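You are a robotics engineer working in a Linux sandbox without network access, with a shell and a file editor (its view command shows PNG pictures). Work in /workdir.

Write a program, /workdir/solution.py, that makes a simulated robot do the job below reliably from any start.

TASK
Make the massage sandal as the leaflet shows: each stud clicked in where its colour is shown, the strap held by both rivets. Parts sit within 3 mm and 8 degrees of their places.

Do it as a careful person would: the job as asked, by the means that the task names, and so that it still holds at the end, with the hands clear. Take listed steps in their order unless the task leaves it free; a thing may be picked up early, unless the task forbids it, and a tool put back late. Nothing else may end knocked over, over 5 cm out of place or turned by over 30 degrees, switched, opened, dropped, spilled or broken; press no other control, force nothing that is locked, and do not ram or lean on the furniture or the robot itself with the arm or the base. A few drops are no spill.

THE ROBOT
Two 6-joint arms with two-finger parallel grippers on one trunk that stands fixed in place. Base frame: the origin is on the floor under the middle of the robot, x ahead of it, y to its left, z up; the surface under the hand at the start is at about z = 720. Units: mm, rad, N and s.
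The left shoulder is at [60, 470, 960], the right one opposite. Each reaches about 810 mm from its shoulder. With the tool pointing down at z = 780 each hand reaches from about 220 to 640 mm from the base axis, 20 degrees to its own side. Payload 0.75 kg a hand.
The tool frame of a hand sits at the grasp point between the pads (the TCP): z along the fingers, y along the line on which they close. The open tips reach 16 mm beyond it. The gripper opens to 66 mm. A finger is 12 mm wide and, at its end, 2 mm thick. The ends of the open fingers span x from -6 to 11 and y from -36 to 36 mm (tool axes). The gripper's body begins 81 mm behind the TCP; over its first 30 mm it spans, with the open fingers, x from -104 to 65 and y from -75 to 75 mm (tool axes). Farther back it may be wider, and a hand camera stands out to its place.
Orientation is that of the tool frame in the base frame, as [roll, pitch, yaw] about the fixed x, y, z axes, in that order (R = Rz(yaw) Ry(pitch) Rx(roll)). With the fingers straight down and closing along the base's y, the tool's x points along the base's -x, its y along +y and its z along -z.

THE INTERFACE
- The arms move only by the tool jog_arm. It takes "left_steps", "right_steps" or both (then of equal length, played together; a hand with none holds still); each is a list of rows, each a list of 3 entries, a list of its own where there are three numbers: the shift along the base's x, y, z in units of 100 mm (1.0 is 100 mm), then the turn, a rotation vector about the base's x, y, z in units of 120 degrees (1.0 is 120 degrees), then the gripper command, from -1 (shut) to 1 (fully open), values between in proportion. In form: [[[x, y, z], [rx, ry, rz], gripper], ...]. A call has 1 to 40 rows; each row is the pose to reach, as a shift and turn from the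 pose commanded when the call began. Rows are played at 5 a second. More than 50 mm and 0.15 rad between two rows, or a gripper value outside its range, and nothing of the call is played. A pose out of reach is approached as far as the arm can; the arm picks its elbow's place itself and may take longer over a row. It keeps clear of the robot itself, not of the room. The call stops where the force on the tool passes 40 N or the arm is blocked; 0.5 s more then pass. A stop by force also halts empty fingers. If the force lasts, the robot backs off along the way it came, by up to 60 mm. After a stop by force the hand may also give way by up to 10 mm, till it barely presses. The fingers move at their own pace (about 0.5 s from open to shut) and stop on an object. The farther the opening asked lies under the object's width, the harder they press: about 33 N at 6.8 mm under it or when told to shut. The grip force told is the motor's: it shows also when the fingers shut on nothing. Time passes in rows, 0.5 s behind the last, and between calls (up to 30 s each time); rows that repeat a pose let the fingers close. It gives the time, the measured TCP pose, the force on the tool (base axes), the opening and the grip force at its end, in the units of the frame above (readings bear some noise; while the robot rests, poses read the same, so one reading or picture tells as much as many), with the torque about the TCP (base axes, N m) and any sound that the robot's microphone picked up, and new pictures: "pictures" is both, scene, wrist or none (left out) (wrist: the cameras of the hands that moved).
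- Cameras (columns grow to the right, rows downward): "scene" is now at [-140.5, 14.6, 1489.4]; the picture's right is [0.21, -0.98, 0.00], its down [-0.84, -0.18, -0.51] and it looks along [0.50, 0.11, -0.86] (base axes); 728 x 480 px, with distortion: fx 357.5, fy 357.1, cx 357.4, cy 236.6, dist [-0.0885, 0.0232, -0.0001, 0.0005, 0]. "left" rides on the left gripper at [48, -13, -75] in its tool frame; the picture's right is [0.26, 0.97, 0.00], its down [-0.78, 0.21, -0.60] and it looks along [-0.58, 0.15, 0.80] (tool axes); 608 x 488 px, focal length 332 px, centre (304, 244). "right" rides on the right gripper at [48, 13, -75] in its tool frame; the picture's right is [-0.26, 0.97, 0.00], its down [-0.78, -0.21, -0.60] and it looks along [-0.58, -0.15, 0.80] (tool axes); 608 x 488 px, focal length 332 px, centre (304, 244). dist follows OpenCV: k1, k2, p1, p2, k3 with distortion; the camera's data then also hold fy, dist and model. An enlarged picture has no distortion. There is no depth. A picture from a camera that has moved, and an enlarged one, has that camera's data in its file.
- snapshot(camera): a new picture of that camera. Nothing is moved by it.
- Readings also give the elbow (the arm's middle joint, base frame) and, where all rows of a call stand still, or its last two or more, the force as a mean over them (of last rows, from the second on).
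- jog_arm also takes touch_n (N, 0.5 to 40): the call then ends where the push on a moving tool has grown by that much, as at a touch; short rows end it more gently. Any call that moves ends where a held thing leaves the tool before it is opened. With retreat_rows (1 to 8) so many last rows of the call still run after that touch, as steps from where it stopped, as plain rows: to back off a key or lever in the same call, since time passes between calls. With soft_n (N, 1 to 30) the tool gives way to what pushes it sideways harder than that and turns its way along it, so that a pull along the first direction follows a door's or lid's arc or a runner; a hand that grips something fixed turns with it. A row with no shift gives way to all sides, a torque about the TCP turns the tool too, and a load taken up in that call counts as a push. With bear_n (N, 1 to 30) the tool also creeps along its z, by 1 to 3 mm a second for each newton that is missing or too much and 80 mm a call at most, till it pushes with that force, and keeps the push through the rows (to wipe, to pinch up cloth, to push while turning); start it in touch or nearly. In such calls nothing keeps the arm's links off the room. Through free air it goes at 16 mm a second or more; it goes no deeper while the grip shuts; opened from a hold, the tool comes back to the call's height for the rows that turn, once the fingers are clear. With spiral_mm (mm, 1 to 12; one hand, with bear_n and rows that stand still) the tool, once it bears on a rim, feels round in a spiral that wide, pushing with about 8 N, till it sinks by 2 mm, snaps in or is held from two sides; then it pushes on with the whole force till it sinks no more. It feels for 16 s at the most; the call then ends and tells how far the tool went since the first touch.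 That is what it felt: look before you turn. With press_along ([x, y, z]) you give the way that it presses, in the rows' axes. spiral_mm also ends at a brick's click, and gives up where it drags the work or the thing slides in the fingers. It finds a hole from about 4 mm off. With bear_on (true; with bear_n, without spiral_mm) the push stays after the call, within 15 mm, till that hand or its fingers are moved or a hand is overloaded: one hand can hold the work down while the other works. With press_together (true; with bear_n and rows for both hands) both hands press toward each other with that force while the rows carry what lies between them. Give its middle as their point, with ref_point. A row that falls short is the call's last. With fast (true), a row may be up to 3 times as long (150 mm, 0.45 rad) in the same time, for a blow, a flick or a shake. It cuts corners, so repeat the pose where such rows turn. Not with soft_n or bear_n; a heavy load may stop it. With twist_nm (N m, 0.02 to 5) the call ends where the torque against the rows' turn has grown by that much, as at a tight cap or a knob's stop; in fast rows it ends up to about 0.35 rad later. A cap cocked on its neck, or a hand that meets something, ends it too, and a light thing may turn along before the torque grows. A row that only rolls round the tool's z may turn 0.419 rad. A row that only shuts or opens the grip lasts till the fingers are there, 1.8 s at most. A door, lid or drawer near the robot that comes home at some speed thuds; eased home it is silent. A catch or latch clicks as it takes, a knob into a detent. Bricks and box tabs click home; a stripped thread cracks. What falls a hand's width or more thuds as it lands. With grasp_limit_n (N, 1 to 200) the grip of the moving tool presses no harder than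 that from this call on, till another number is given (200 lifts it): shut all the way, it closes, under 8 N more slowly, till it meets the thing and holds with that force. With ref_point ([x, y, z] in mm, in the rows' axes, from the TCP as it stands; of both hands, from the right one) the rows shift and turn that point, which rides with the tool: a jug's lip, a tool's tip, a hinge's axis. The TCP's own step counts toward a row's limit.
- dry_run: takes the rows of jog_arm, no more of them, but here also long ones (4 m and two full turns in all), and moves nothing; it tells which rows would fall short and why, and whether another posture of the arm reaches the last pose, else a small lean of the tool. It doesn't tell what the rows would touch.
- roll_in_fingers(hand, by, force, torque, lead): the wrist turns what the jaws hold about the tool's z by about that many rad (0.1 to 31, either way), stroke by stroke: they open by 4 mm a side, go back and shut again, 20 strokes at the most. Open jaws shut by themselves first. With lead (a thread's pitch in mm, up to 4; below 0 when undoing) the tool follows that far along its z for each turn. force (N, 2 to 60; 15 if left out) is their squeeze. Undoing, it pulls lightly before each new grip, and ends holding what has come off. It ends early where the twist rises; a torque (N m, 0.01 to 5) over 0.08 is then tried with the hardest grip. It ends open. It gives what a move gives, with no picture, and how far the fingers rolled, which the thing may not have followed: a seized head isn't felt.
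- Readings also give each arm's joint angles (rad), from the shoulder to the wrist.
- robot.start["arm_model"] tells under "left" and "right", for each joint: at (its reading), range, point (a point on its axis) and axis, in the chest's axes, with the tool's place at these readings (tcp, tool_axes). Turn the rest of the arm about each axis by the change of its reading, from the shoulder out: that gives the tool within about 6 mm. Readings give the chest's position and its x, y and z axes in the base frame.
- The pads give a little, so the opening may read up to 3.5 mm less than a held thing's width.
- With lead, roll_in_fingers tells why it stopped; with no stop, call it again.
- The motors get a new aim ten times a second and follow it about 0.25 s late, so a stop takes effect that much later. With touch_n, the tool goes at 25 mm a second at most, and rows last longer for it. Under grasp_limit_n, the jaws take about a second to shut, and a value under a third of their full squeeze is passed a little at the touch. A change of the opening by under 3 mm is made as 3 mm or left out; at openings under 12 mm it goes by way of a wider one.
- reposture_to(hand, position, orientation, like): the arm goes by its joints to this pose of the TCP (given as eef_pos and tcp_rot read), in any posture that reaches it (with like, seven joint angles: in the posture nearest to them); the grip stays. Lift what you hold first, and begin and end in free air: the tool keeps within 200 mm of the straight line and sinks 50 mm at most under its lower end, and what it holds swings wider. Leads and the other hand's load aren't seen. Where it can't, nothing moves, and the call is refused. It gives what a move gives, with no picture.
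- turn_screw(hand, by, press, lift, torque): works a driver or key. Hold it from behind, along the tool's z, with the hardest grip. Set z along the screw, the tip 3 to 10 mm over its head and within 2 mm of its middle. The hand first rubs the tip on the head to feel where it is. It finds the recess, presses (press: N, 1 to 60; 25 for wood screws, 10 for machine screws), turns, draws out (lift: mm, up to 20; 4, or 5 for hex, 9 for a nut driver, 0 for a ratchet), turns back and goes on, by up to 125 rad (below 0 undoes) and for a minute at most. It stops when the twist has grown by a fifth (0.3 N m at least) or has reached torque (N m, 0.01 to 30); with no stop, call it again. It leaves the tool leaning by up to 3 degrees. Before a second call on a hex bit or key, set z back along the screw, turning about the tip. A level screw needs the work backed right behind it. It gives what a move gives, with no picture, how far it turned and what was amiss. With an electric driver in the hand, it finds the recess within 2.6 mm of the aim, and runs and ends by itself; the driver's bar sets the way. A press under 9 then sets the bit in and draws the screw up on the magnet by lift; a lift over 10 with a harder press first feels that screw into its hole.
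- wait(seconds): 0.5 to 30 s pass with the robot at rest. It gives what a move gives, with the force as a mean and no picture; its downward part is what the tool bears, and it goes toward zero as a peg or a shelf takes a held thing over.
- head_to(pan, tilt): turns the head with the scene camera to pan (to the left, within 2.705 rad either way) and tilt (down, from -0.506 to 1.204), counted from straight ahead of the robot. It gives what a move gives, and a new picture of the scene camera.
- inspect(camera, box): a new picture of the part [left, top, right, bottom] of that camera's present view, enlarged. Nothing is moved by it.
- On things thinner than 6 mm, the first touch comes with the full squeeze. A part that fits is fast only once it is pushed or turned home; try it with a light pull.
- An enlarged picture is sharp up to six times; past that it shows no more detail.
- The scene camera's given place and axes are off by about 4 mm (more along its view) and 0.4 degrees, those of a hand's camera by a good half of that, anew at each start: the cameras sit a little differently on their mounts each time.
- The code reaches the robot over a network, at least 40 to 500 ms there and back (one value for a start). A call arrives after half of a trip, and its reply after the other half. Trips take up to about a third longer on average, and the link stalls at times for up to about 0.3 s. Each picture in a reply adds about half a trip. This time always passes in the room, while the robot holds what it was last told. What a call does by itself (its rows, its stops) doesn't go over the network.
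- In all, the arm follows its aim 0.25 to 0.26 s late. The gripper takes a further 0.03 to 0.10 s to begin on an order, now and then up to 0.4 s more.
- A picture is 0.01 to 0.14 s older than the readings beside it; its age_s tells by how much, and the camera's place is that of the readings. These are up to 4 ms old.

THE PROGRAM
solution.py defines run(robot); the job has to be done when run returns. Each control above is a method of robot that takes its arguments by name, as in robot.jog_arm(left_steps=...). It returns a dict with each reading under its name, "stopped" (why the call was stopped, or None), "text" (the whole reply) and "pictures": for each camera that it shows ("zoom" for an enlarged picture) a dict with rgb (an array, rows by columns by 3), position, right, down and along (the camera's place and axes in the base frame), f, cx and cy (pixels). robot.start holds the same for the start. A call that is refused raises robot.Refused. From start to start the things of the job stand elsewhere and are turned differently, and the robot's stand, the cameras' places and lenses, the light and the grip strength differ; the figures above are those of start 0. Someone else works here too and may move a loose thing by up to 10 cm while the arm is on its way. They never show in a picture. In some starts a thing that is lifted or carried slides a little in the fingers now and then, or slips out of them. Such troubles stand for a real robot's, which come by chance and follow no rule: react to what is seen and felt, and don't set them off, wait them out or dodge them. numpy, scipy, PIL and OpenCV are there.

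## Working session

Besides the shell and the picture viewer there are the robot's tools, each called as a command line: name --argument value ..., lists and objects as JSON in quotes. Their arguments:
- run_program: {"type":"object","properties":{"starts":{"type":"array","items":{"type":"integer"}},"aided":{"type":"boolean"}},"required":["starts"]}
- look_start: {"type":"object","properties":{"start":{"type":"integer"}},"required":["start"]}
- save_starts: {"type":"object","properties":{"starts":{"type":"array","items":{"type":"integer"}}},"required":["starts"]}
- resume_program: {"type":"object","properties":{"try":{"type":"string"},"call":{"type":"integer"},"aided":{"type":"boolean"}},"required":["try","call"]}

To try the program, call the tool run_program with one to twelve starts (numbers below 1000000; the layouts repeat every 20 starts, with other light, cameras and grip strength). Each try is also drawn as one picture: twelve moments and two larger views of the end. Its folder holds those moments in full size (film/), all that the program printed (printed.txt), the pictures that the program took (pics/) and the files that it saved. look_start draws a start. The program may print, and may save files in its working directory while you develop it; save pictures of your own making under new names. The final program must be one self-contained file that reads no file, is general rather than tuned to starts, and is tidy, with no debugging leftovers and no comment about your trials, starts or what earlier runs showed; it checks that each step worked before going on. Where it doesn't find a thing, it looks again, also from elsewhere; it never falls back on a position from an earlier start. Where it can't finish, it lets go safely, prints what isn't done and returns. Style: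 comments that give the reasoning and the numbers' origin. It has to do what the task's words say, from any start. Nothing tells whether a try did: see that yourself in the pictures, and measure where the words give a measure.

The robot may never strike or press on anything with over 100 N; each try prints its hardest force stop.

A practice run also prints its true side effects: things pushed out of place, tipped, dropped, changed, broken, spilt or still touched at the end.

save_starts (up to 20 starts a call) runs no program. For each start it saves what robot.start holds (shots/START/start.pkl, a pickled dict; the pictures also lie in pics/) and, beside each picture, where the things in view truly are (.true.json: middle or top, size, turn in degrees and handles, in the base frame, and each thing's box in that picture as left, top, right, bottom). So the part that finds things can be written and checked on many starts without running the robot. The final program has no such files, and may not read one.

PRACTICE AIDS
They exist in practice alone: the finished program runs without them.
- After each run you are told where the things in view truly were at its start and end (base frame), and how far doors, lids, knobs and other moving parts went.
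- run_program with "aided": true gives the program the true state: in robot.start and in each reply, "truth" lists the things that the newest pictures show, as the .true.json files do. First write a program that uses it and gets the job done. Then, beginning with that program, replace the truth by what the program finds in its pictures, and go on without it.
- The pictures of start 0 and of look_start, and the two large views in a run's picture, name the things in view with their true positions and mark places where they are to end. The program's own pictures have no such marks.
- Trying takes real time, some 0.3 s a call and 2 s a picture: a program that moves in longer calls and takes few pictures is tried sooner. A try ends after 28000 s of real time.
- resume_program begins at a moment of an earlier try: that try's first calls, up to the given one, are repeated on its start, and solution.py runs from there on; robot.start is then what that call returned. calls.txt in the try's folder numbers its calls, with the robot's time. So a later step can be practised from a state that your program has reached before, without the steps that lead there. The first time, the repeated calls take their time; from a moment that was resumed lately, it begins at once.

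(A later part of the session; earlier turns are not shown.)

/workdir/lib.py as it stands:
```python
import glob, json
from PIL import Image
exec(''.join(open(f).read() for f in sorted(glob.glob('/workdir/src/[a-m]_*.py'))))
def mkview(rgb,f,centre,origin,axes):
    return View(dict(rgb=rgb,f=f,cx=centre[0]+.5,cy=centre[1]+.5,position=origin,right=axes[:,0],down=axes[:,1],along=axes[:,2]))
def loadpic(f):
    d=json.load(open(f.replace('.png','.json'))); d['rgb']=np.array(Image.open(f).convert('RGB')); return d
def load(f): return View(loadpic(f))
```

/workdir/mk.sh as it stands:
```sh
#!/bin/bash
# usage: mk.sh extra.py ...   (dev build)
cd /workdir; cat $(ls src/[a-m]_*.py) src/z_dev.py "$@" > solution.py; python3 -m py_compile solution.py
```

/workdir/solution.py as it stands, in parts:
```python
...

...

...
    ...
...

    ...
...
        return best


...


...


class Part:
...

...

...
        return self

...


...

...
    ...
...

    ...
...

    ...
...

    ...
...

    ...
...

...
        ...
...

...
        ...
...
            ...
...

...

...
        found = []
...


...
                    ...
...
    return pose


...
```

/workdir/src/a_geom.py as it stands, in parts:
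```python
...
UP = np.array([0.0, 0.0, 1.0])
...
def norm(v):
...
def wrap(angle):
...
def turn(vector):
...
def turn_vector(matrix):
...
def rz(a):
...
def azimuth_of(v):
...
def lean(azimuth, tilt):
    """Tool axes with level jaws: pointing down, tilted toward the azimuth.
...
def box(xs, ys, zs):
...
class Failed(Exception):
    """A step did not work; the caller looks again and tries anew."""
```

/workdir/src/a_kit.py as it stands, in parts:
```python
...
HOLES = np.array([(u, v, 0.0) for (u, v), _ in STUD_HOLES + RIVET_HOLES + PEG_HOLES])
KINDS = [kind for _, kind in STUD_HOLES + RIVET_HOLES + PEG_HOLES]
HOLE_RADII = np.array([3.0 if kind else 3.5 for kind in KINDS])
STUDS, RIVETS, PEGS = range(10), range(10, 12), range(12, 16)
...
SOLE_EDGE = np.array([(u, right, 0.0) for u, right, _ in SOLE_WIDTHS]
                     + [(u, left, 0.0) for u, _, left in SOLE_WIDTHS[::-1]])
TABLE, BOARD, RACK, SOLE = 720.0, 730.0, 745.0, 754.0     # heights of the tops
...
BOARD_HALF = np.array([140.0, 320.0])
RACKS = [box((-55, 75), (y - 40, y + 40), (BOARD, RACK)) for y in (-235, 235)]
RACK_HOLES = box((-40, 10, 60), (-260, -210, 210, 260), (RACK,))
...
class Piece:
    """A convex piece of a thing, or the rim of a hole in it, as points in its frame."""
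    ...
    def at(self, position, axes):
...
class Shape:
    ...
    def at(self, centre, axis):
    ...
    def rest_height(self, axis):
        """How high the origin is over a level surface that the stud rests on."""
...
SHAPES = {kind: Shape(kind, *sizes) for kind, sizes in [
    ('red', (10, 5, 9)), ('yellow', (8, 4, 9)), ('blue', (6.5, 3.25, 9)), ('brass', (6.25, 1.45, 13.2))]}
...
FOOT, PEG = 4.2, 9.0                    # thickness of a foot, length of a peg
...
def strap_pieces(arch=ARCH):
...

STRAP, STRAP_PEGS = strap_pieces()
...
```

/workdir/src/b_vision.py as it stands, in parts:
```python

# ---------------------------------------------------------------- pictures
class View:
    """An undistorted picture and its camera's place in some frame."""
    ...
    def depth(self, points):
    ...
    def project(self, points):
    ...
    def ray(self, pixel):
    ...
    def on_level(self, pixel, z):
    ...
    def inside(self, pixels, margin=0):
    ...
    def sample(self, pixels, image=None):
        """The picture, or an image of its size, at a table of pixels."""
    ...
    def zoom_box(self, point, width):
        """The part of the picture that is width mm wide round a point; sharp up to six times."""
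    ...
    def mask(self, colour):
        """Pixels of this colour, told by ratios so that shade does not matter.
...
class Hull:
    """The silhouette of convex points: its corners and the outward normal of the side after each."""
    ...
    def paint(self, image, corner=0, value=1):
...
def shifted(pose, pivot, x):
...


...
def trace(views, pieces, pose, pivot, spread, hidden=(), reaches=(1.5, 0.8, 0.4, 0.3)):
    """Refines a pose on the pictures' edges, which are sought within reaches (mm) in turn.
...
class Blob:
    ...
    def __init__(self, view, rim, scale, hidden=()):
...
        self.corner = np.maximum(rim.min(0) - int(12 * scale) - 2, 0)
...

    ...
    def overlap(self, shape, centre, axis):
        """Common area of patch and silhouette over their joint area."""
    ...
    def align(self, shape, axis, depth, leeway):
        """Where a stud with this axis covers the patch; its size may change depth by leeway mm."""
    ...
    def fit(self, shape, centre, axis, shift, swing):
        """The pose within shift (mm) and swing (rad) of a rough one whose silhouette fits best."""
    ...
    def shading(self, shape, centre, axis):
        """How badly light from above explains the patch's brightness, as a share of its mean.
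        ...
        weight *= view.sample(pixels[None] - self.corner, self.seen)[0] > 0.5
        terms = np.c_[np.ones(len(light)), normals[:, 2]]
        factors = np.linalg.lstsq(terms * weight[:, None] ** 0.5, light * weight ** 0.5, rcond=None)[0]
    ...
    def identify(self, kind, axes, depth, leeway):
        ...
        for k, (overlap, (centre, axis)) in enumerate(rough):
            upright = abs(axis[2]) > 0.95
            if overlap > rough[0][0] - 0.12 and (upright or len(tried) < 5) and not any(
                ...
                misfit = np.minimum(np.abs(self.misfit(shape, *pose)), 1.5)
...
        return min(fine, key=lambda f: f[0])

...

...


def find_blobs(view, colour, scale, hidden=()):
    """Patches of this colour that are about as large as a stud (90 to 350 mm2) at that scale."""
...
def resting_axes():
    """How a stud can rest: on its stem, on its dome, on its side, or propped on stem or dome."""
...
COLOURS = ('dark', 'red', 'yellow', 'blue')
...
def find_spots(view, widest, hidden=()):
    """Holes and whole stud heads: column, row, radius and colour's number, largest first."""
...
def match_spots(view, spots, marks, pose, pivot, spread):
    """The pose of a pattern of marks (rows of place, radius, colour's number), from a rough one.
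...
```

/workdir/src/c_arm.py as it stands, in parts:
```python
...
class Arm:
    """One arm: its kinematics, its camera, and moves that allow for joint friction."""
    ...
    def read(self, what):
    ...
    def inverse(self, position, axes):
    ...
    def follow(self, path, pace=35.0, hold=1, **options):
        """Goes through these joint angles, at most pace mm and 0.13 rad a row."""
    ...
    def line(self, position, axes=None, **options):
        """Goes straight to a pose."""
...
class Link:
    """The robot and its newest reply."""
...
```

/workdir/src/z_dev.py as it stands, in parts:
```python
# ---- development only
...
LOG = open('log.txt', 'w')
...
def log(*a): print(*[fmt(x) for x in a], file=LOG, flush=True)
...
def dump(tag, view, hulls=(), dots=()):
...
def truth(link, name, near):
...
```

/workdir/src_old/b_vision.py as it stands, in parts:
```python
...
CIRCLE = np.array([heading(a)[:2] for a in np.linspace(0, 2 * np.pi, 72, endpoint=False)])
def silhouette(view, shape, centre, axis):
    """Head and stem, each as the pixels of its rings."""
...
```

View /workdir/v/a.png

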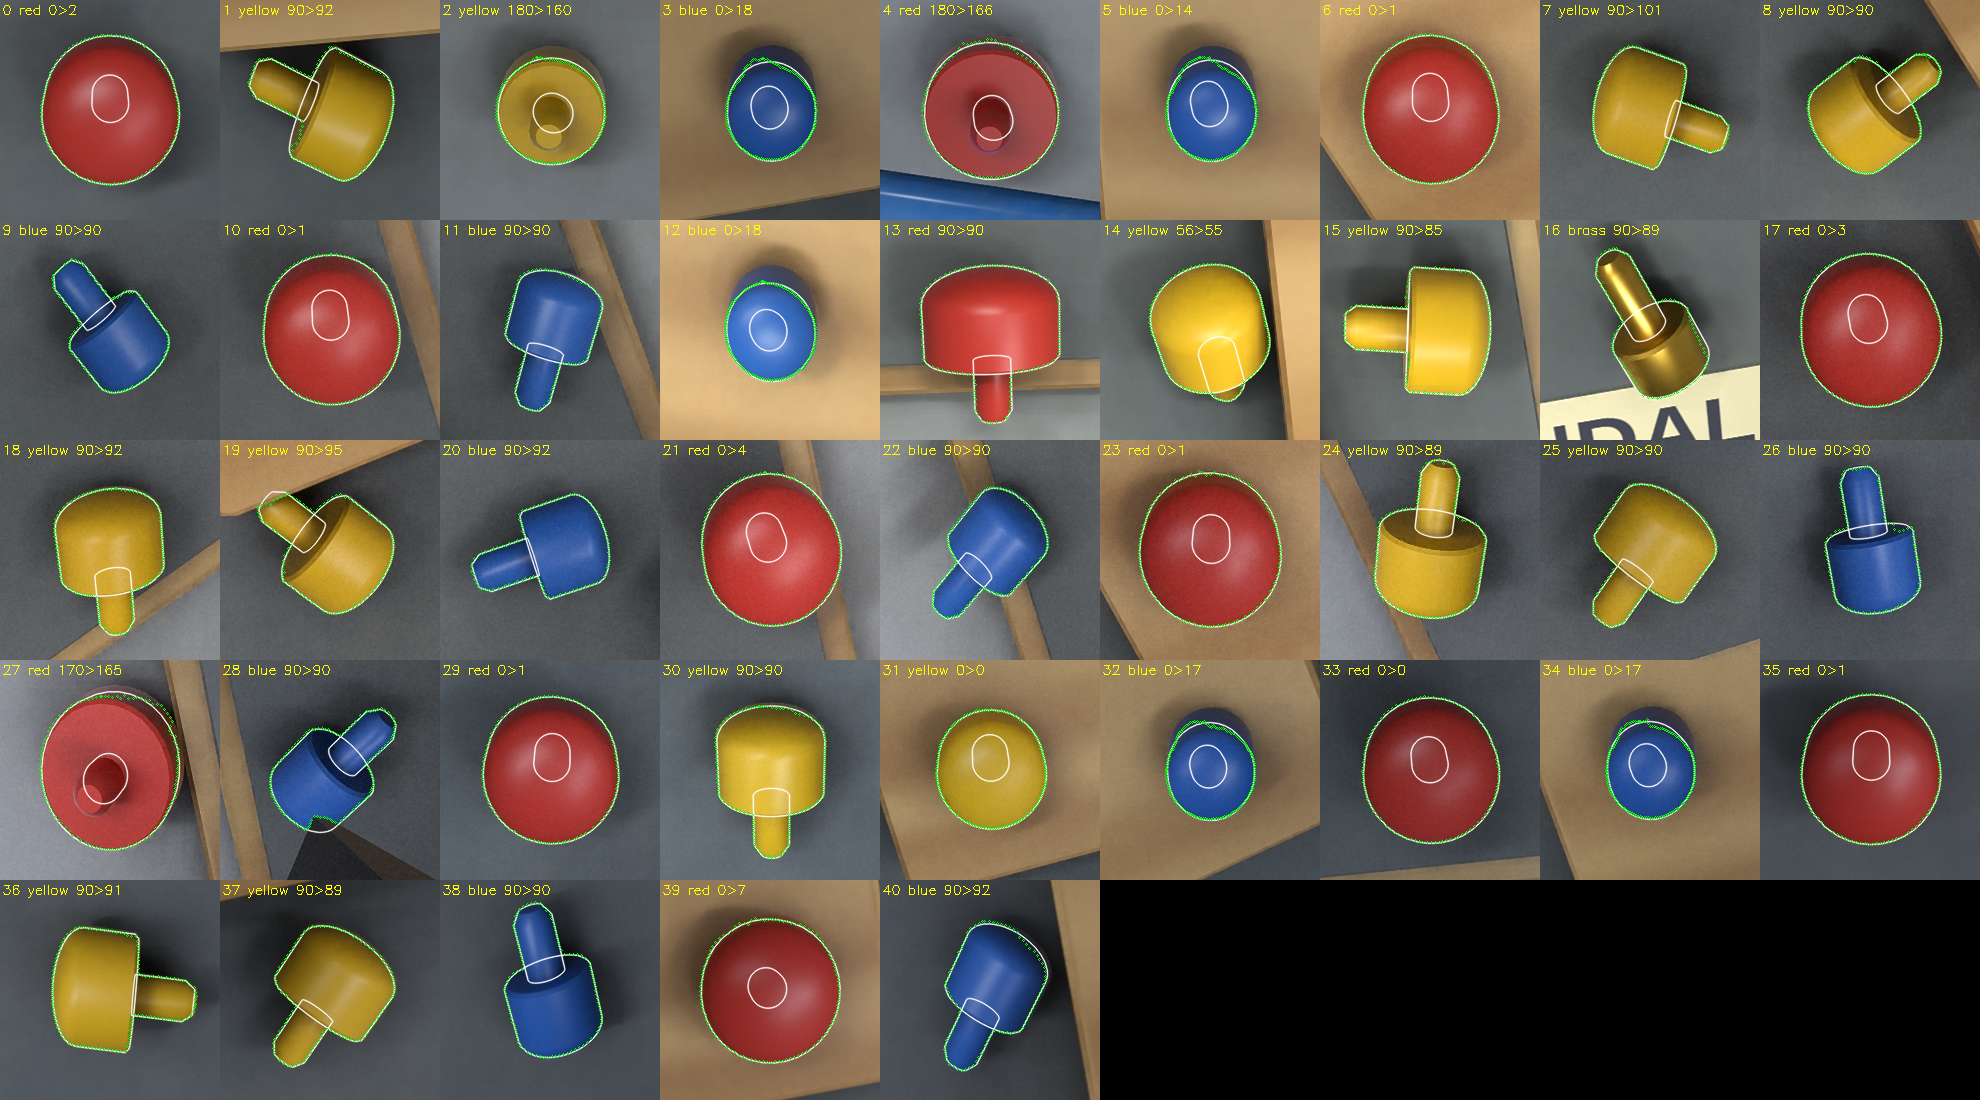

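```bash
cd /workdir; python3 - <<'E'
s=open('src/b_vision.py').read()
s=s.replace('''                fine.append((np.sqrt(np.mean(misfit ** 2)), self.overlap(shape, *pose), self.shading(shape, *pose)) + pose)
        return fine
''','''                flaw = np.sqrt(np.mean(misfit ** 2)) + 2 * (1 - self.overlap(shape, *pose))
                # Brass mirrors its surroundings, so its shading tells little.
                flaw += self.shading(shape, *pose) * (1 if kind == 'brass' else 5)
                fine.append((flaw, self.align(shape, axis, depth, leeway), axis) if upright else (flaw, *pose))
        return min(fine, key=lambda f: f[0])

    def kind(self, colour):
        """Plastic is evenly bright; brass is dull, with a glint about twice as bright."""
        light = self.light[tuple((np.argwhere(self.patch) + self.corner[::-1]).T)]
        glints = np.median(light) < 0.62 * np.percentile(light, 97)
        return colour if colour not in ('yellow', 'brass') else 'brass' if glints else 'yellow'

    def on_wood(self):
        """Whether there is wood nearly all round, from 2 to 4 mm off."""
        gap = cv2.distanceTransform(1 - self.patch, cv2.DIST_L2, 3) / self.scale
        ring = np.argwhere((gap > 2) & (gap < 4) & (self.seen > 0)) + self.corner[::-1]
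        return len(ring) > 0 and self.view.mask('wood')[tuple(ring.T)].mean() > 0.7
''').replace("self.view, self.scale, self.up = view, scale, UP\n        self.light = view.rgb.max(2)","self.view, self.scale, self.light = view, scale, view.rgb.max(2)")
s=s.replace("normals @ self.up]","normals[:, 2]]").replace("abs(axis @ self.up) > 0.95","abs(axis[2]) > 0.95")
s=s.replace('''    """A pose after a turn by x[3:] about the pivot and a shift by x[:3]."""
    rotation = turn(x[3:])
    return pivot + x[:3] + rotation @ (pose[0] - pivot), rotation @ pose[1]
''','''    """A pose after a turn by x[3:] about the pivot and a shift by x[:3], both in its own axes."""
    position, axes = pose
    rotation = turn(axes @ x[3:])
    return pivot + axes @ x[:3] + rotation @ (position - pivot), rotation @ axes
''')
open('src/b_vision.py','w').write(s)
s=open('src/a_kit.py').read()
s=s.replace('''STRAP, STRAP_PEGS = strap_pieces()''','''STRAP, STRAP_PEGS = strap_pieces()
STRAP_MIDDLE = np.array([30.0, 0.0, 25.0])''')
open('src/a_kit.py','w').write(s)
E
cat > src/d_world.py <<'E'


# ---------------------------------------------------------------- what is where
class Chart:
    """A grid over the table, seen from above; rows run along x."""

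    corner, cell, shape = np.array([120.0, -900.0]), 2.0, (380, 900)
    points = np.stack(np.meshgrid(corner[0] + cell * np.arange(shape[0]),
                                  corner[1] + cell * np.arange(shape[1]), indexing='ij'), -1)

    @classmethod
    def index(cls, points):
        cells = np.clip(np.rint((points[..., :2] - cls.corner) / cls.cell), 0, np.array(cls.shape) - 1).astype(int)
        return cells[..., 0], cells[..., 1]

    @classmethod
    def fill(cls, image, polygon, value):
        corners = (polygon[:, 1::-1] - cls.corner[::-1]) / cls.cell
        return cv2.fillPoly(image, [np.int32(corners * 16)], float(value), shift=4)

    @classmethod
    def of(cls, view, image, z):
        """An image of the view's size, laid out on the grid as if all in it were at height z."""
        pixels = view.project(np.dstack([cls.points, np.full(cls.shape, z)]))
        return view.sample(pixels, image) * view.inside(pixels)

    @classmethod
    def best_fit(cls, image, polygons, yaws, allowed):
        """Where a pattern of (polygon, weight) agrees best with the image: score, place and yaw."""
        best = (-np.inf,)
        reach = int(max(norm(polygon[:, :2]).max() for polygon, _ in polygons) / cls.cell) + 1
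        padded = np.pad(image, reach).astype(np.float32)
        for yaw in yaws:
            pattern = np.zeros((2 * reach + 1,) * 2, np.float32)
            for polygon, weight in polygons:
                cv2.fillPoly(pattern, [np.int32(((polygon @ rz(yaw).T)[:, 1::-1] / cls.cell + reach) * 16)],
                             float(weight), shift=4)
            score = np.where(allowed, cv2.matchTemplate(padded, pattern, cv2.TM_CCORR), -np.inf)
            cell = np.unravel_index(score.argmax(), cls.shape)
            best = max(best, (score[cell] / pattern.clip(0).sum(), cls.points[cell], yaw), key=lambda b: b[0])
        return best


def plan_of(points):
    """The convex outline of points as seen from above."""
    return points[cv2.convexHull(points[:, :2].astype(np.float32), returnPoints=False)[:, 0]]


def rectangle(xs, ys):
    return plan_of(box(xs, ys, (0,)))


def within(polygon, point):
    """How far a point lies inside a polygon, seen from above (outside: below 0)."""
    return cv2.pointPolygonTest(polygon[:, :2].astype(np.float32), (float(point[0]), float(point[1])), True)


class Part:
    """A stud or rivet. The scene camera tells on which ray it is, a hand camera how it rests."""

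    def __init__(self, kind, middle, ray, level):
        self.kind, self.shape, self.middle, self.ray, self.level = kind, SHAPES[kind], middle, ray, level
        self.centre = self.axis = None

    def rest(self, axis, level, sunk=0.0):
        """Moves the head's middle along the ray to the height that this way of resting gives."""
        inward = axis * self.shape.height * 0.45
        z = level + self.shape.rest_height(axis) - sunk - inward[2]
        self.middle = self.middle + self.ray * (z - self.middle[2]) / self.ray[2]
        self.centre, self.axis, self.level = self.middle + inward, axis, level
        return self

    def solids(self):
        if self.axis is None:       # it may stand or lie, with its stem any way
            return [self.middle + CIRCLE * (self.shape.radius + 6) + UP * 12]
        return self.shape.at(self.centre, self.axis)


class World:
    """The kit as the scene camera sees it."""

    def __init__(self, link):
        self.link = link
        self.board = self.sole = self.strap = None      # poses: place and axes
        self.parts = []                                 # the loose ones
        self.filled, self.clicked = set(), set()        # numbers of holes
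        self.strap_seated = False
        self.wide = None

    # -------------------------------------------------------- the model
    def on_board(self, points):
        return self.board[0] + points @ self.board[1].T

    def on_sole(self, points):
        return self.sole[0] + points @ self.sole[1].T

    @staticmethod
    def seat(k):
        """Where the head's underside rests at hole k, in the sole frame."""
        return HOLES[k] + UP * (FOOT if k in RIVETS else 0)

    def seated_part(self, k):
        return Part(KINDS[k], self.on_sole(self.seat(k) + UP * 5), -UP, SOLE).rest(
            -UP, self.on_sole(self.seat(k))[2], SHAPES[KINDS[k]].stem)

    def open_holes(self, kind=None):
        return [k for k in (*STUDS, *RIVETS) if k not in self.filled and kind in (None, KINDS[k])]

    def marks(self):
        """What a picture of the sole shows: rows for match_spots and pieces for trace."""
        rows, pieces = [], []
        for k, kind in enumerate(KINDS):
            if k in self.filled:
                shape = SHAPES[kind]
                rows.append((*self.seat(k) + UP * shape.height * 0.46, shape.radius * 1.03,
                             COLOURS.index(kind.replace('brass', 'yellow'))))
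                lift = 0 if k in self.clicked else 1
                pieces.append(Piece(shape.at(self.seat(k) + UP * lift, -UP)[0], kind))
            elif k in STUDS or not self.strap_seated:
                rows.append((*HOLES[k], HOLE_RADII[k], 0))
                pieces.append(Piece(HOLES[k] + CIRCLE * HOLE_RADII[k], 'dark', solid=False))
        return np.array(rows), pieces

    def level_under(self, point, on_wood):
        if on_wood:
            return SOLE if within(self.on_sole(SOLE_EDGE), point) > -12 else RACK
        return BOARD if np.all(np.abs((point - self.board[0]) @ self.board[1])[:2] < BOARD_HALF + 2) else TABLE

    def heights(self, without=()):
        """A chart of the tops of all things but those named or given."""
        chart = np.full(Chart.shape, TABLE, np.float32)
        # Behind the board and off its far corners stands clutter, as tall as a cup. Where
        # the sole or a part lies, there is none.
        for xs, ys in (((150, 500), (-1200, 1200)), ((130, 500), (-1200, -330)), ((130, 500), (330, 1200))):
            Chart.fill(chart, self.on_board(rectangle(xs, ys)), TABLE + 95)
        for point in [part.middle for part in self.parts] + list(self.on_sole(SOLE_EDGE)):
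            Chart.fill(chart, point + CIRCLE * 48, TABLE)
        Chart.fill(chart, self.on_board(rectangle(*np.outer(BOARD_HALF, (-1, 1)))), BOARD)
        solids = [self.on_board(rack) for rack in RACKS]
        solids += [points for part in self.parts if part not in without for points in part.solids()]
        if 'sole' not in without:
            Chart.fill(chart, self.on_sole(SOLE_EDGE), SOLE)
            solids += [self.seated_part(k).solids()[0] for k in self.filled if k not in without]
        if self.strap is not None and 'strap' not in without:
            solids += [piece.at(*self.strap) for piece in STRAP]
        for points in sorted(solids, key=lambda points: points[:, 2].max()):
            top = Chart.fill(np.zeros_like(chart), plan_of(points), points[:, 2].max())
            np.maximum(chart, top, out=chart)
        return chart

    # -------------------------------------------------------- looking
    def aim_head(self, pan=0.0):
        """At this tilt the board, 0.95 m off, is in the middle of the picture."""
        self.wide = View(self.link.call('head_to', pan=pan, tilt=0.8)['pictures']['scene'])

    def zoom(self, point, width):
        return View(self.link.call('inspect', camera='scene', box=self.wide.zoom_box(point, width))['pictures']['zoom'])

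    def survey(self):
        """Finds everything anew. The arms must be out of the way."""
        view = self.zoom(np.array([450.0, 0, BOARD]) if self.board is None else self.board[0] + UP * BOARD, 1300)
        self.find_board(view)
        self.find_sole(view)
        if self.strap_seated:
            self.strap = self.sole
        else:
            self.find_strap(view)
        self.find_parts()

    def find_board(self, view):
        """By its two wooden racks and its wooden margin, with grey round them."""
        half = np.outer(BOARD_HALF, (-1, 1))
        pattern = [(rectangle(*half) - (15, 0, 0), 0.7), (rectangle(*half * 0.97) - (15, 0, 0), 0)]
        for rack in RACKS:
            middle = rack.mean(0)
            pattern += [(middle + (plan_of(rack) - middle) * 1.45, -0.8), (plan_of(rack) - (7, 0, 0), 0),
                        (plan_of(rack), 1)]
        score, place, yaw = Chart.best_fit(Chart.of(view, view.mask('wood'), RACK), pattern,
                                           np.radians(np.arange(-8, 8.1, 1)), Chart.points[..., 0] < 600)
        if score < 0.3:
            raise Failed('the board is not in sight')
        self.board = np.r_[place, 0], rz(yaw)

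    def find_sole(self, view=None):
        """By its outline, and then exactly by its holes and studs."""
        view = view or self.zoom(self.sole[0], 600)
        wood = view.mask('wood').astype(np.uint8)
        for rack in RACKS:
            Hull(view, self.on_board(rack)).paint(wood, value=0)
        pattern = [(SOLE_EDGE * (1.15, 1.4, 0), -0.7), (SOLE_EDGE * (1.04, 1.12, 0), 0), (SOLE_EDGE, 1)]
        chart, near = Chart.of(view, wood, SOLE - 10), norm(Chart.points - self.board[0][:2]) < 260
        score, place, yaw = Chart.best_fit(chart, pattern, np.radians(np.arange(0, 180, 6)), near)
        if score < 0.25:
            raise Failed('the sole is not in sight')
        middle = np.r_[place, SOLE]
        if view.scale(middle) < 1:
            view = self.zoom(middle, 400)
        spots = find_spots(view, 2 * int(6 * view.scale(middle)) + 1)
        spots = spots[norm(view.on_level(spots[:, :2], SOLE) - middle) < 150]
        # The outline does not tell heel from toe for sure; the holes do.
        pose, seen = max((match_spots(view, spots, self.marks()[0], (middle, rz(yaw + half_turn)), middle,
                                      (12, 12, 1, 0.02, 0.03, 0.1)) for half_turn in (0, np.pi)),
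                         key=lambda match: len(match[1]))
        log('sole', score, len(seen), len(spots), pose[0], np.degrees(turn_vector(pose[1])), truth(self.link, 'sole', middle))  #DEV
        if len(seen) < 5:
            dump('nosole', view, dots=spots)  #DEV
            raise Failed('the holes of the sole are not in sight')
        self.sole = view.on_level(view.project(pose[0]), SOLE), rz(azimuth_of(pose[1][:, 0]))

    def find_strap(self, view):
        """As the darkest place of its size, and then by its silhouette."""
        x, y = np.moveaxis((Chart.points - self.board[0][:2]) @ self.board[1][:2, :2], -1, 0)
        dark = Chart.of(view, darkness(view, view.scale(self.sole[0])), BOARD + 25)
        dark = cv2.GaussianBlur(dark * (x > -185), (0, 0), 20 / Chart.cell) * ((x > -165) & (x < 150) & (np.abs(y) < 560))
        middle = np.r_[Chart.points[np.unravel_index(dark.argmax(), Chart.shape)], BOARD + 25]
        view = self.zoom(middle, 320)
        level = self.level_under(middle, within(self.on_sole(SOLE_EDGE), middle) > 20)
        middle = view.on_level(view.project(middle), level + PEG + STRAP_MIDDLE[2])
        self.strap = search_strap(view, middle, np.radians(np.arange(0, 360, 10)), 1.0)
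        log('strap', self.strap[0] + self.strap[1] @ [24.5, 0, 24], np.degrees(turn_vector(self.strap[1])), truth(self.link, 'strap', middle))  #DEV
        dump('strap', view, [p.at(*self.strap) for p in STRAP[-4:]])  #DEV

    def find_parts(self):
        """Finds the loose studs and rivets, and those that stand in the sole."""
        found = []
        for y, low, high in ((-300, -640, -150), (0, -150, 150), (300, 150, 640)):
            view = self.zoom(self.on_board(np.array([30, y, BOARD])), 600)
            scale = view.scale(self.on_board(np.array([30, y, BOARD])))
            for colour in ('red', 'yellow', 'blue'):
                for blob in find_blobs(view, colour, scale):
                    local = (view.on_level(blob.middle, BOARD + 10) - self.board[0]) @ self.board[1]
                    if low <= local[1] < high and -190 < local[0] < 300:
                        found.append((blob, blob.kind(colour), local))
            dump('tile', view, dots=[(*b.middle, 14) for b, _, _ in found if b.view is view])  #DEV
        self.filled, loose = set(self.clicked), []
        for blob, kind, local in found:
            view, shape = blob.view, SHAPES[kind]
            top = view.on_level(blob.middle, SOLE + 6)
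            holes = [k for k in (*STUDS, *RIVETS) if KINDS[k].replace('brass', 'yellow') == kind.replace('brass', 'yellow')
                     and norm(view.on_level(blob.middle, SOLE + self.seat(k)[2] + 6)[:2] - self.on_sole(HOLES[k])[:2]) < 4.5]
            if holes:
                self.filled.add(holes[0])
                continue
            low = view.on_level(blob.middle, BOARD + 9)
            rack_top = view.on_level(blob.middle, RACK + 6)
            if within(self.on_sole(SOLE_EDGE), low) > -3:
                level = SOLE
            elif (norm(self.on_board(RACK_HOLES)[:, :2] - rack_top[:2]).min() < 9
                  or max(within(plan_of(self.on_board(rack)), low) for rack in RACKS) > 0):
                level = RACK
            else:
                level = self.level_under(low, False)
            middle = view.on_level(blob.middle, level + 9)
            # Clutter has these colours too, but seldom a stud's outline, and it lies off the board.
            likeness = max(blob.overlap(shape, blob.align(shape, axis, view.depth(middle), 40), axis)
                           for axis in resting_axes()[:26:2])
            doubt = 1 - likeness + np.maximum(np.abs(local[:2]) - BOARD_HALF, 0).max() / 600
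            loose.append((doubt, Part(kind, middle, view.ray(blob.middle), level)))
        loose = [part for doubt, part in sorted(loose, key=lambda p: p[0]) if doubt < 0.62]
        self.parts = []
        for kinds in (('red',), ('blue',), ('yellow', 'brass')):
            self.parts += [part for part in loose if part.kind in kinds][:sum(len(self.open_holes(k)) for k in kinds)]
        log('parts', [(p.kind[:2], *p.middle.astype(int).tolist()) for p in self.parts], 'filled', self.filled)  #DEV


def darkness(view, scale):
    """From 0 to 1: how much darker than the grey board each place is."""
    light = cv2.GaussianBlur(view.rgb.max(2), (0, 0), 0.8)
    small = cv2.resize(light, None, fx=0.25 / scale, fy=0.25 / scale, interpolation=cv2.INTER_AREA)
    board = cv2.resize(cv2.medianBlur(small.astype(np.uint8), 45), tuple(view.size)).astype(np.float32)
    return np.clip((0.92 - light / (np.minimum(board, np.median(light)) + 1)) / 0.35, 0, 1)


def search_strap(view, middle, yaws, leeway):
    """The pose of the upright strap, whose middle is within 45 mm of this place."""
    scale = view.scale(middle)
    shrink = min(1.0, 1.2 / scale)
    reach, size = int(45 * scale * shrink), int(95 * scale * shrink)
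    corner = np.rint(view.project(middle) * shrink).astype(int) - reach - size
    dark = cv2.resize(darkness(view, scale), None, fx=shrink, fy=shrink, interpolation=cv2.INTER_AREA)
    dark = cv2.warpAffine(dark, np.c_[np.eye(2), -corner], (2 * (reach + size) + 1,) * 2)
    fits = []
    for yaw in yaws:
        position = middle - rz(yaw) @ STRAP_MIDDLE
        shape = np.zeros(view.size[::-1], np.uint8)
        for piece in STRAP + STRAP_PEGS:
            Hull(view, piece.at(position, rz(yaw))).paint(shape)
        shape = cv2.warpAffine(shape.astype(np.float32), np.c_[np.eye(2) * shrink, -corner - reach], (2 * size + 1,) * 2)
        score = cv2.matchTemplate(dark, shape - cv2.GaussianBlur(shape, (0, 0), 5 * scale * shrink) * 0.85, cv2.TM_CCORR)
        shift = (np.array(np.unravel_index(score.argmax(), score.shape))[::-1] - reach) / shrink
        fits.append((score.max(), position + view.on_level(view.project(middle) + shift, middle[2]) - middle, yaw))
    fits.sort(key=lambda fit: -fit[0])
    # Front and back look much alike, so the best fit of either is refined.
    rivals = fits[:1] + [fit for fit in fits if abs(wrap(fit[2] - fits[0][2])) > 2][:1]
    traces = [trace([view], STRAP + STRAP_PEGS, (position, rz(yaw)), position + rz(yaw) @ STRAP_MIDDLE,
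                    (5, 5, leeway, 0.05, 0.05, 0.1), reaches=(5, 3, 2, 1)) for _, position, yaw in rivals]
    log('   strap fits', [(round(f[0]), round(np.degrees(f[2]))) for f in rivals], [t[2].sum() / t[1].sum() for t in traces])  #DEV
    pose, shown, good = max(traces, key=lambda t: t[2].sum() / max(t[1].sum(), 1))
    if good.sum() < 0.25 * shown.sum():
        raise Failed('the strap is not in sight')
    return pose
E
cat > exp/e14.py <<'E'
def run(robot):
    link = Link(robot); L, A = Arm(link, 'left'), Arm(link, 'right')
    for arm in (L, A): arm.line(arm.pose()[0] + UP * 10); arm.follow([arm.inverse(np.array([230., 640 * arm.side, 1000]), lean(arm.side * .8, 0))])
    w = World(link); w.aim_head()
    json.dump(link.last['truth'], open('truth.json', 'w'))
    try: w.survey()
    except Exception: log(traceback.format_exc())
E
sed -i 's/^import pickle, time/import pickle, time, json, traceback/' src/z_dev.py; ./mk.sh exp/e14.py; python3 - <<'E'
import os
os.makedirs('/tmp/o',exist_ok=True)
E
cat > t_world.py <<'E'
# offline: a fake link that crops the saved wide picture (low resolution), only to catch errors
from lib import *
import os; os.chdir('/tmp/o'); exec(open('/workdir/src/z_dev.py').read())
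class Fake:
    last={}
    def __init__(s,r): s.r=r
    def call(s,c,**k):
        p=loadpic(s.r+'/pics/002_scene.png')
        if c=='head_to': return {'pictures':{'scene':p}}
        l,t,r,b=k['box']; z=728/(r-l); K=np.array([[p['f'],0,p['cx']],[0,p['f'],p['cy']],[0,0,1]]); N=np.array([[p['f']*z,0,(p['cx']-l)*z],[0,p['f']*z,(p['cy']-t)*z],[0,0,1]])
        if z>2.5:
            c=View(p).on_level([(l+r)/2,(t+b)/2],730); return {'pictures':{'zoom':min([loadpic(s.r+'/pics/00%d_zoom.png'%k) for k in(4,5,6)],key=lambda q:norm(View(q).project(c)-[364,240]))}}
        return {'pictures':{'zoom':dict(p,rgb=cv2.undistort(p['rgb'],K,np.array(p['dist']),None,N),f=N[0,0],cx=N[0,2],cy=N[1,2])}}
for r in sorted(glob.glob('/workdir/runs/003_*')):
    f=Fake(r); f.last={'truth':json.load(open(r+'/truth.json'))}; w=World(f); w.aim_head(); t=time.time()
    try: w.survey()
    except Failed as e: log('FAILED',e)
    log(r[-2:],w.board[0],np.degrees(turn_vector(w.board[1]))[2],truth(f,'board',np.zeros(3)),len(w.parts),sum(p.kind=='brass' for p in w.parts),time.time()-t)
E
python3 t_world.py; grep -v "^    d\|^parts" /tmp/o/log.txt
```

```text
Traceback (most recent call last):
  File "/workdir/t_world.py", line 16, in <module>
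    try: w.survey()
         ~~~~~~~~^^
  File "<string>", line 961, in survey
  File "<string>", line 1002, in find_sole
NameError: name 'log' is not defined
```

```bash
cd /workdir; python3 - <<'E'
s=open('lib.py').read()
s=s.replace("def mkview","import os\nos.makedirs('/tmp/o',exist_ok=True)\nexec(open('/workdir/src/z_dev.py').read().replace(\"'log.txt'\",\"'/tmp/o/log.txt'\").replace(\"'d%03d_\",\"'/tmp/o/d%03d_\"))\ndef mkview",1)
open('lib.py','w').write(s)
E
sed -i '/os.chdir/d' t_world.py; python3 t_world.py; grep -v "^    d\|^parts" /tmp/o/log.txt
```

```text
sole 0.88 16 19 [507.4, -5.3, 753.7] [-0.1, 0.3, -9.5] ([501.0, 1.0, 742.0], -9.0, 0)
   strap fits [(1166, 210), (1103, 30)] [np.float64(0.4067796610169492), np.float64(0.38461538461538464)]
strap [411.8, 227.8, 760.4] [-8.0, 2.5, -151.9] ([410.0, 233.0, 763.0], -158.0, 0)
20 [462.0, 96.0, 0.0] -1.0 None 12 2 2.14
sole 0.89 16 16 [462.5, 10.4, 753.6] [-0.2, -0.1, -90.8] ([471.0, 10.0, 742.0], -91.0, 0)
   strap fits [(1391, 300), (1293, 130)] [np.float64(0.7577319587628866), np.float64(0.3806818181818182)]
strap [302.4, 47.6, 762.9] [-1.2, 0.8, -58.0] ([308.0, 48.0, 763.0], -58.0, 0)
22 [400.0, 12.0, 0.0] -1.0 None 12 2 1.94
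sole 0.89 16 16 [539.4, -228.5, 754.3] [-0.6, -0.3, -59.2] ([539.0, -217.0, 742.0], -59.0, 0)
   strap fits [(1231, 80), (1112, 250)] [np.float64(0.4715909090909091), np.float64(0.29120879120879123)]
strap [312.8, -172.9, 756.3] [-3.7, 1.8, 83.0] ([311.0, -166.0, 763.0], 83.0, 0)
23 [414.0, -210.0, 0.0] 0.0 None 12 2 2.0
sole 0.9 16 22 [461.1, -64.0, 754.0] [0.0, -0.1, -7.0] ([458.0, -64.0, 742.0], -7.0, 0)
   strap fits [(1403, 50), (1234, 230)] [np.float64(0.7757575757575758), np.float64(0.5153846153846153)]
strap [364.0, 84.6, 761.7] [-0.9, 0.3, 50.3] ([362.0, 80.0, 763.0], 51.0, 0)
24 [416.0, 52.0, 0.0] 0.0 None 12 2 2.1
sole 0.96 16 16 [603.1, -133.6, 754.1] [-0.1, -0.2, 69.9] ([596.0, -133.0, 742.0], 70.0, 0)
   strap fits [(1324, 340), (1316, 160)] [np.float64(0.6612021857923497), np.float64(0.11888111888111888)]
strap [397.7, -42.4, 759.9] [1.9, 2.5, -17.8] ([392.0, -39.0, 763.0], -19.0, 0)
25 [468.0, -114.0, 0.0] 0.0 None 12 2 1.9
sole 0.91 16 16 [588.0, -50.9, 754.4] [0.0, -0.6, -49.2] ([581.0, -55.0, 742.0], -49.0, 0)
   strap fits [(1209, 160), (1140, 340)] [np.float64(0.11926605504587157), np.float64(0.7028985507246377)]
strap [345.6, -13.9, 762.5] [3.7, 3.6, -17.7] ([340.0, -20.0, 763.0], -20.0, 0)
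26 [470.0, -46.0, 0.0] 0.0 None 12 2 2.05
sole 0.9 16 16 [533.1, -150.0, 752.6] [-1.4, 0.0, -132.2] ([541.0, -145.0, 742.0], -131.0, 0)
   strap fits [(1404, 220), (1189, 40)] [np.float64(0.6012269938650306), np.float64(0.27918781725888325)]
strap [317.3, -128.6, 758.4] [-1.4, -0.8, -142.4] ([321.0, -125.0, 763.0], -143.0, 0)
27 [412.0, -104.0, 0.0] -1.0 None 12 2 2.03
sole 0.91 16 16 [529.3, -44.8, 754.0] [0.2, -0.2, -89.8] ([522.0, -50.0, 742.0], -90.0, 0)
   strap fits [(1150, 180), (1055, 10)] [np.float64(0.8), np.float64(0.3333333333333333)]
strap [404.1, -56.3, 760.1] [-13.1, -4.5, -178.0] ([400.0, -64.0, 763.0], -178.0, 0)
28 [472.0, -40.0, 0.0] 0.0 None 12 2 1.99
sole 0.88 16 20 [538.0, -185.3, 754.3] [1.4, 0.2, -173.8] ([535.0, -190.0, 742.0], -174.0, 0)
   strap fits [(1423, 30), (1311, 210)] [np.float64(0.7474226804123711), np.float64(0.4430379746835443)]
strap [388.2, -36.0, 758.8] [-2.0, 2.2, 26.3] ([383.0, -41.0, 763.0], 27.0, 0)
29 [472.0, -100.0, 0.0] 0.0 None 12 2 2.05
sole 0.98 16 16 [475.2, 27.3, 753.4] [0.0, 0.5, 87.9] ([477.0, 29.0, 742.0], 88.0, 0)
   strap fits [(1298, 280), (1162, 90)] [np.float64(0.5030674846625767), np.float64(0.3275862068965517)]
strap [314.2, 121.4, 757.0] [2.3, 1.4, -85.8] ([317.0, 126.0, 763.0], -85.0, 0)
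30 [404.0, 46.0, 0.0] 1.0 None 12 2 2.08
```

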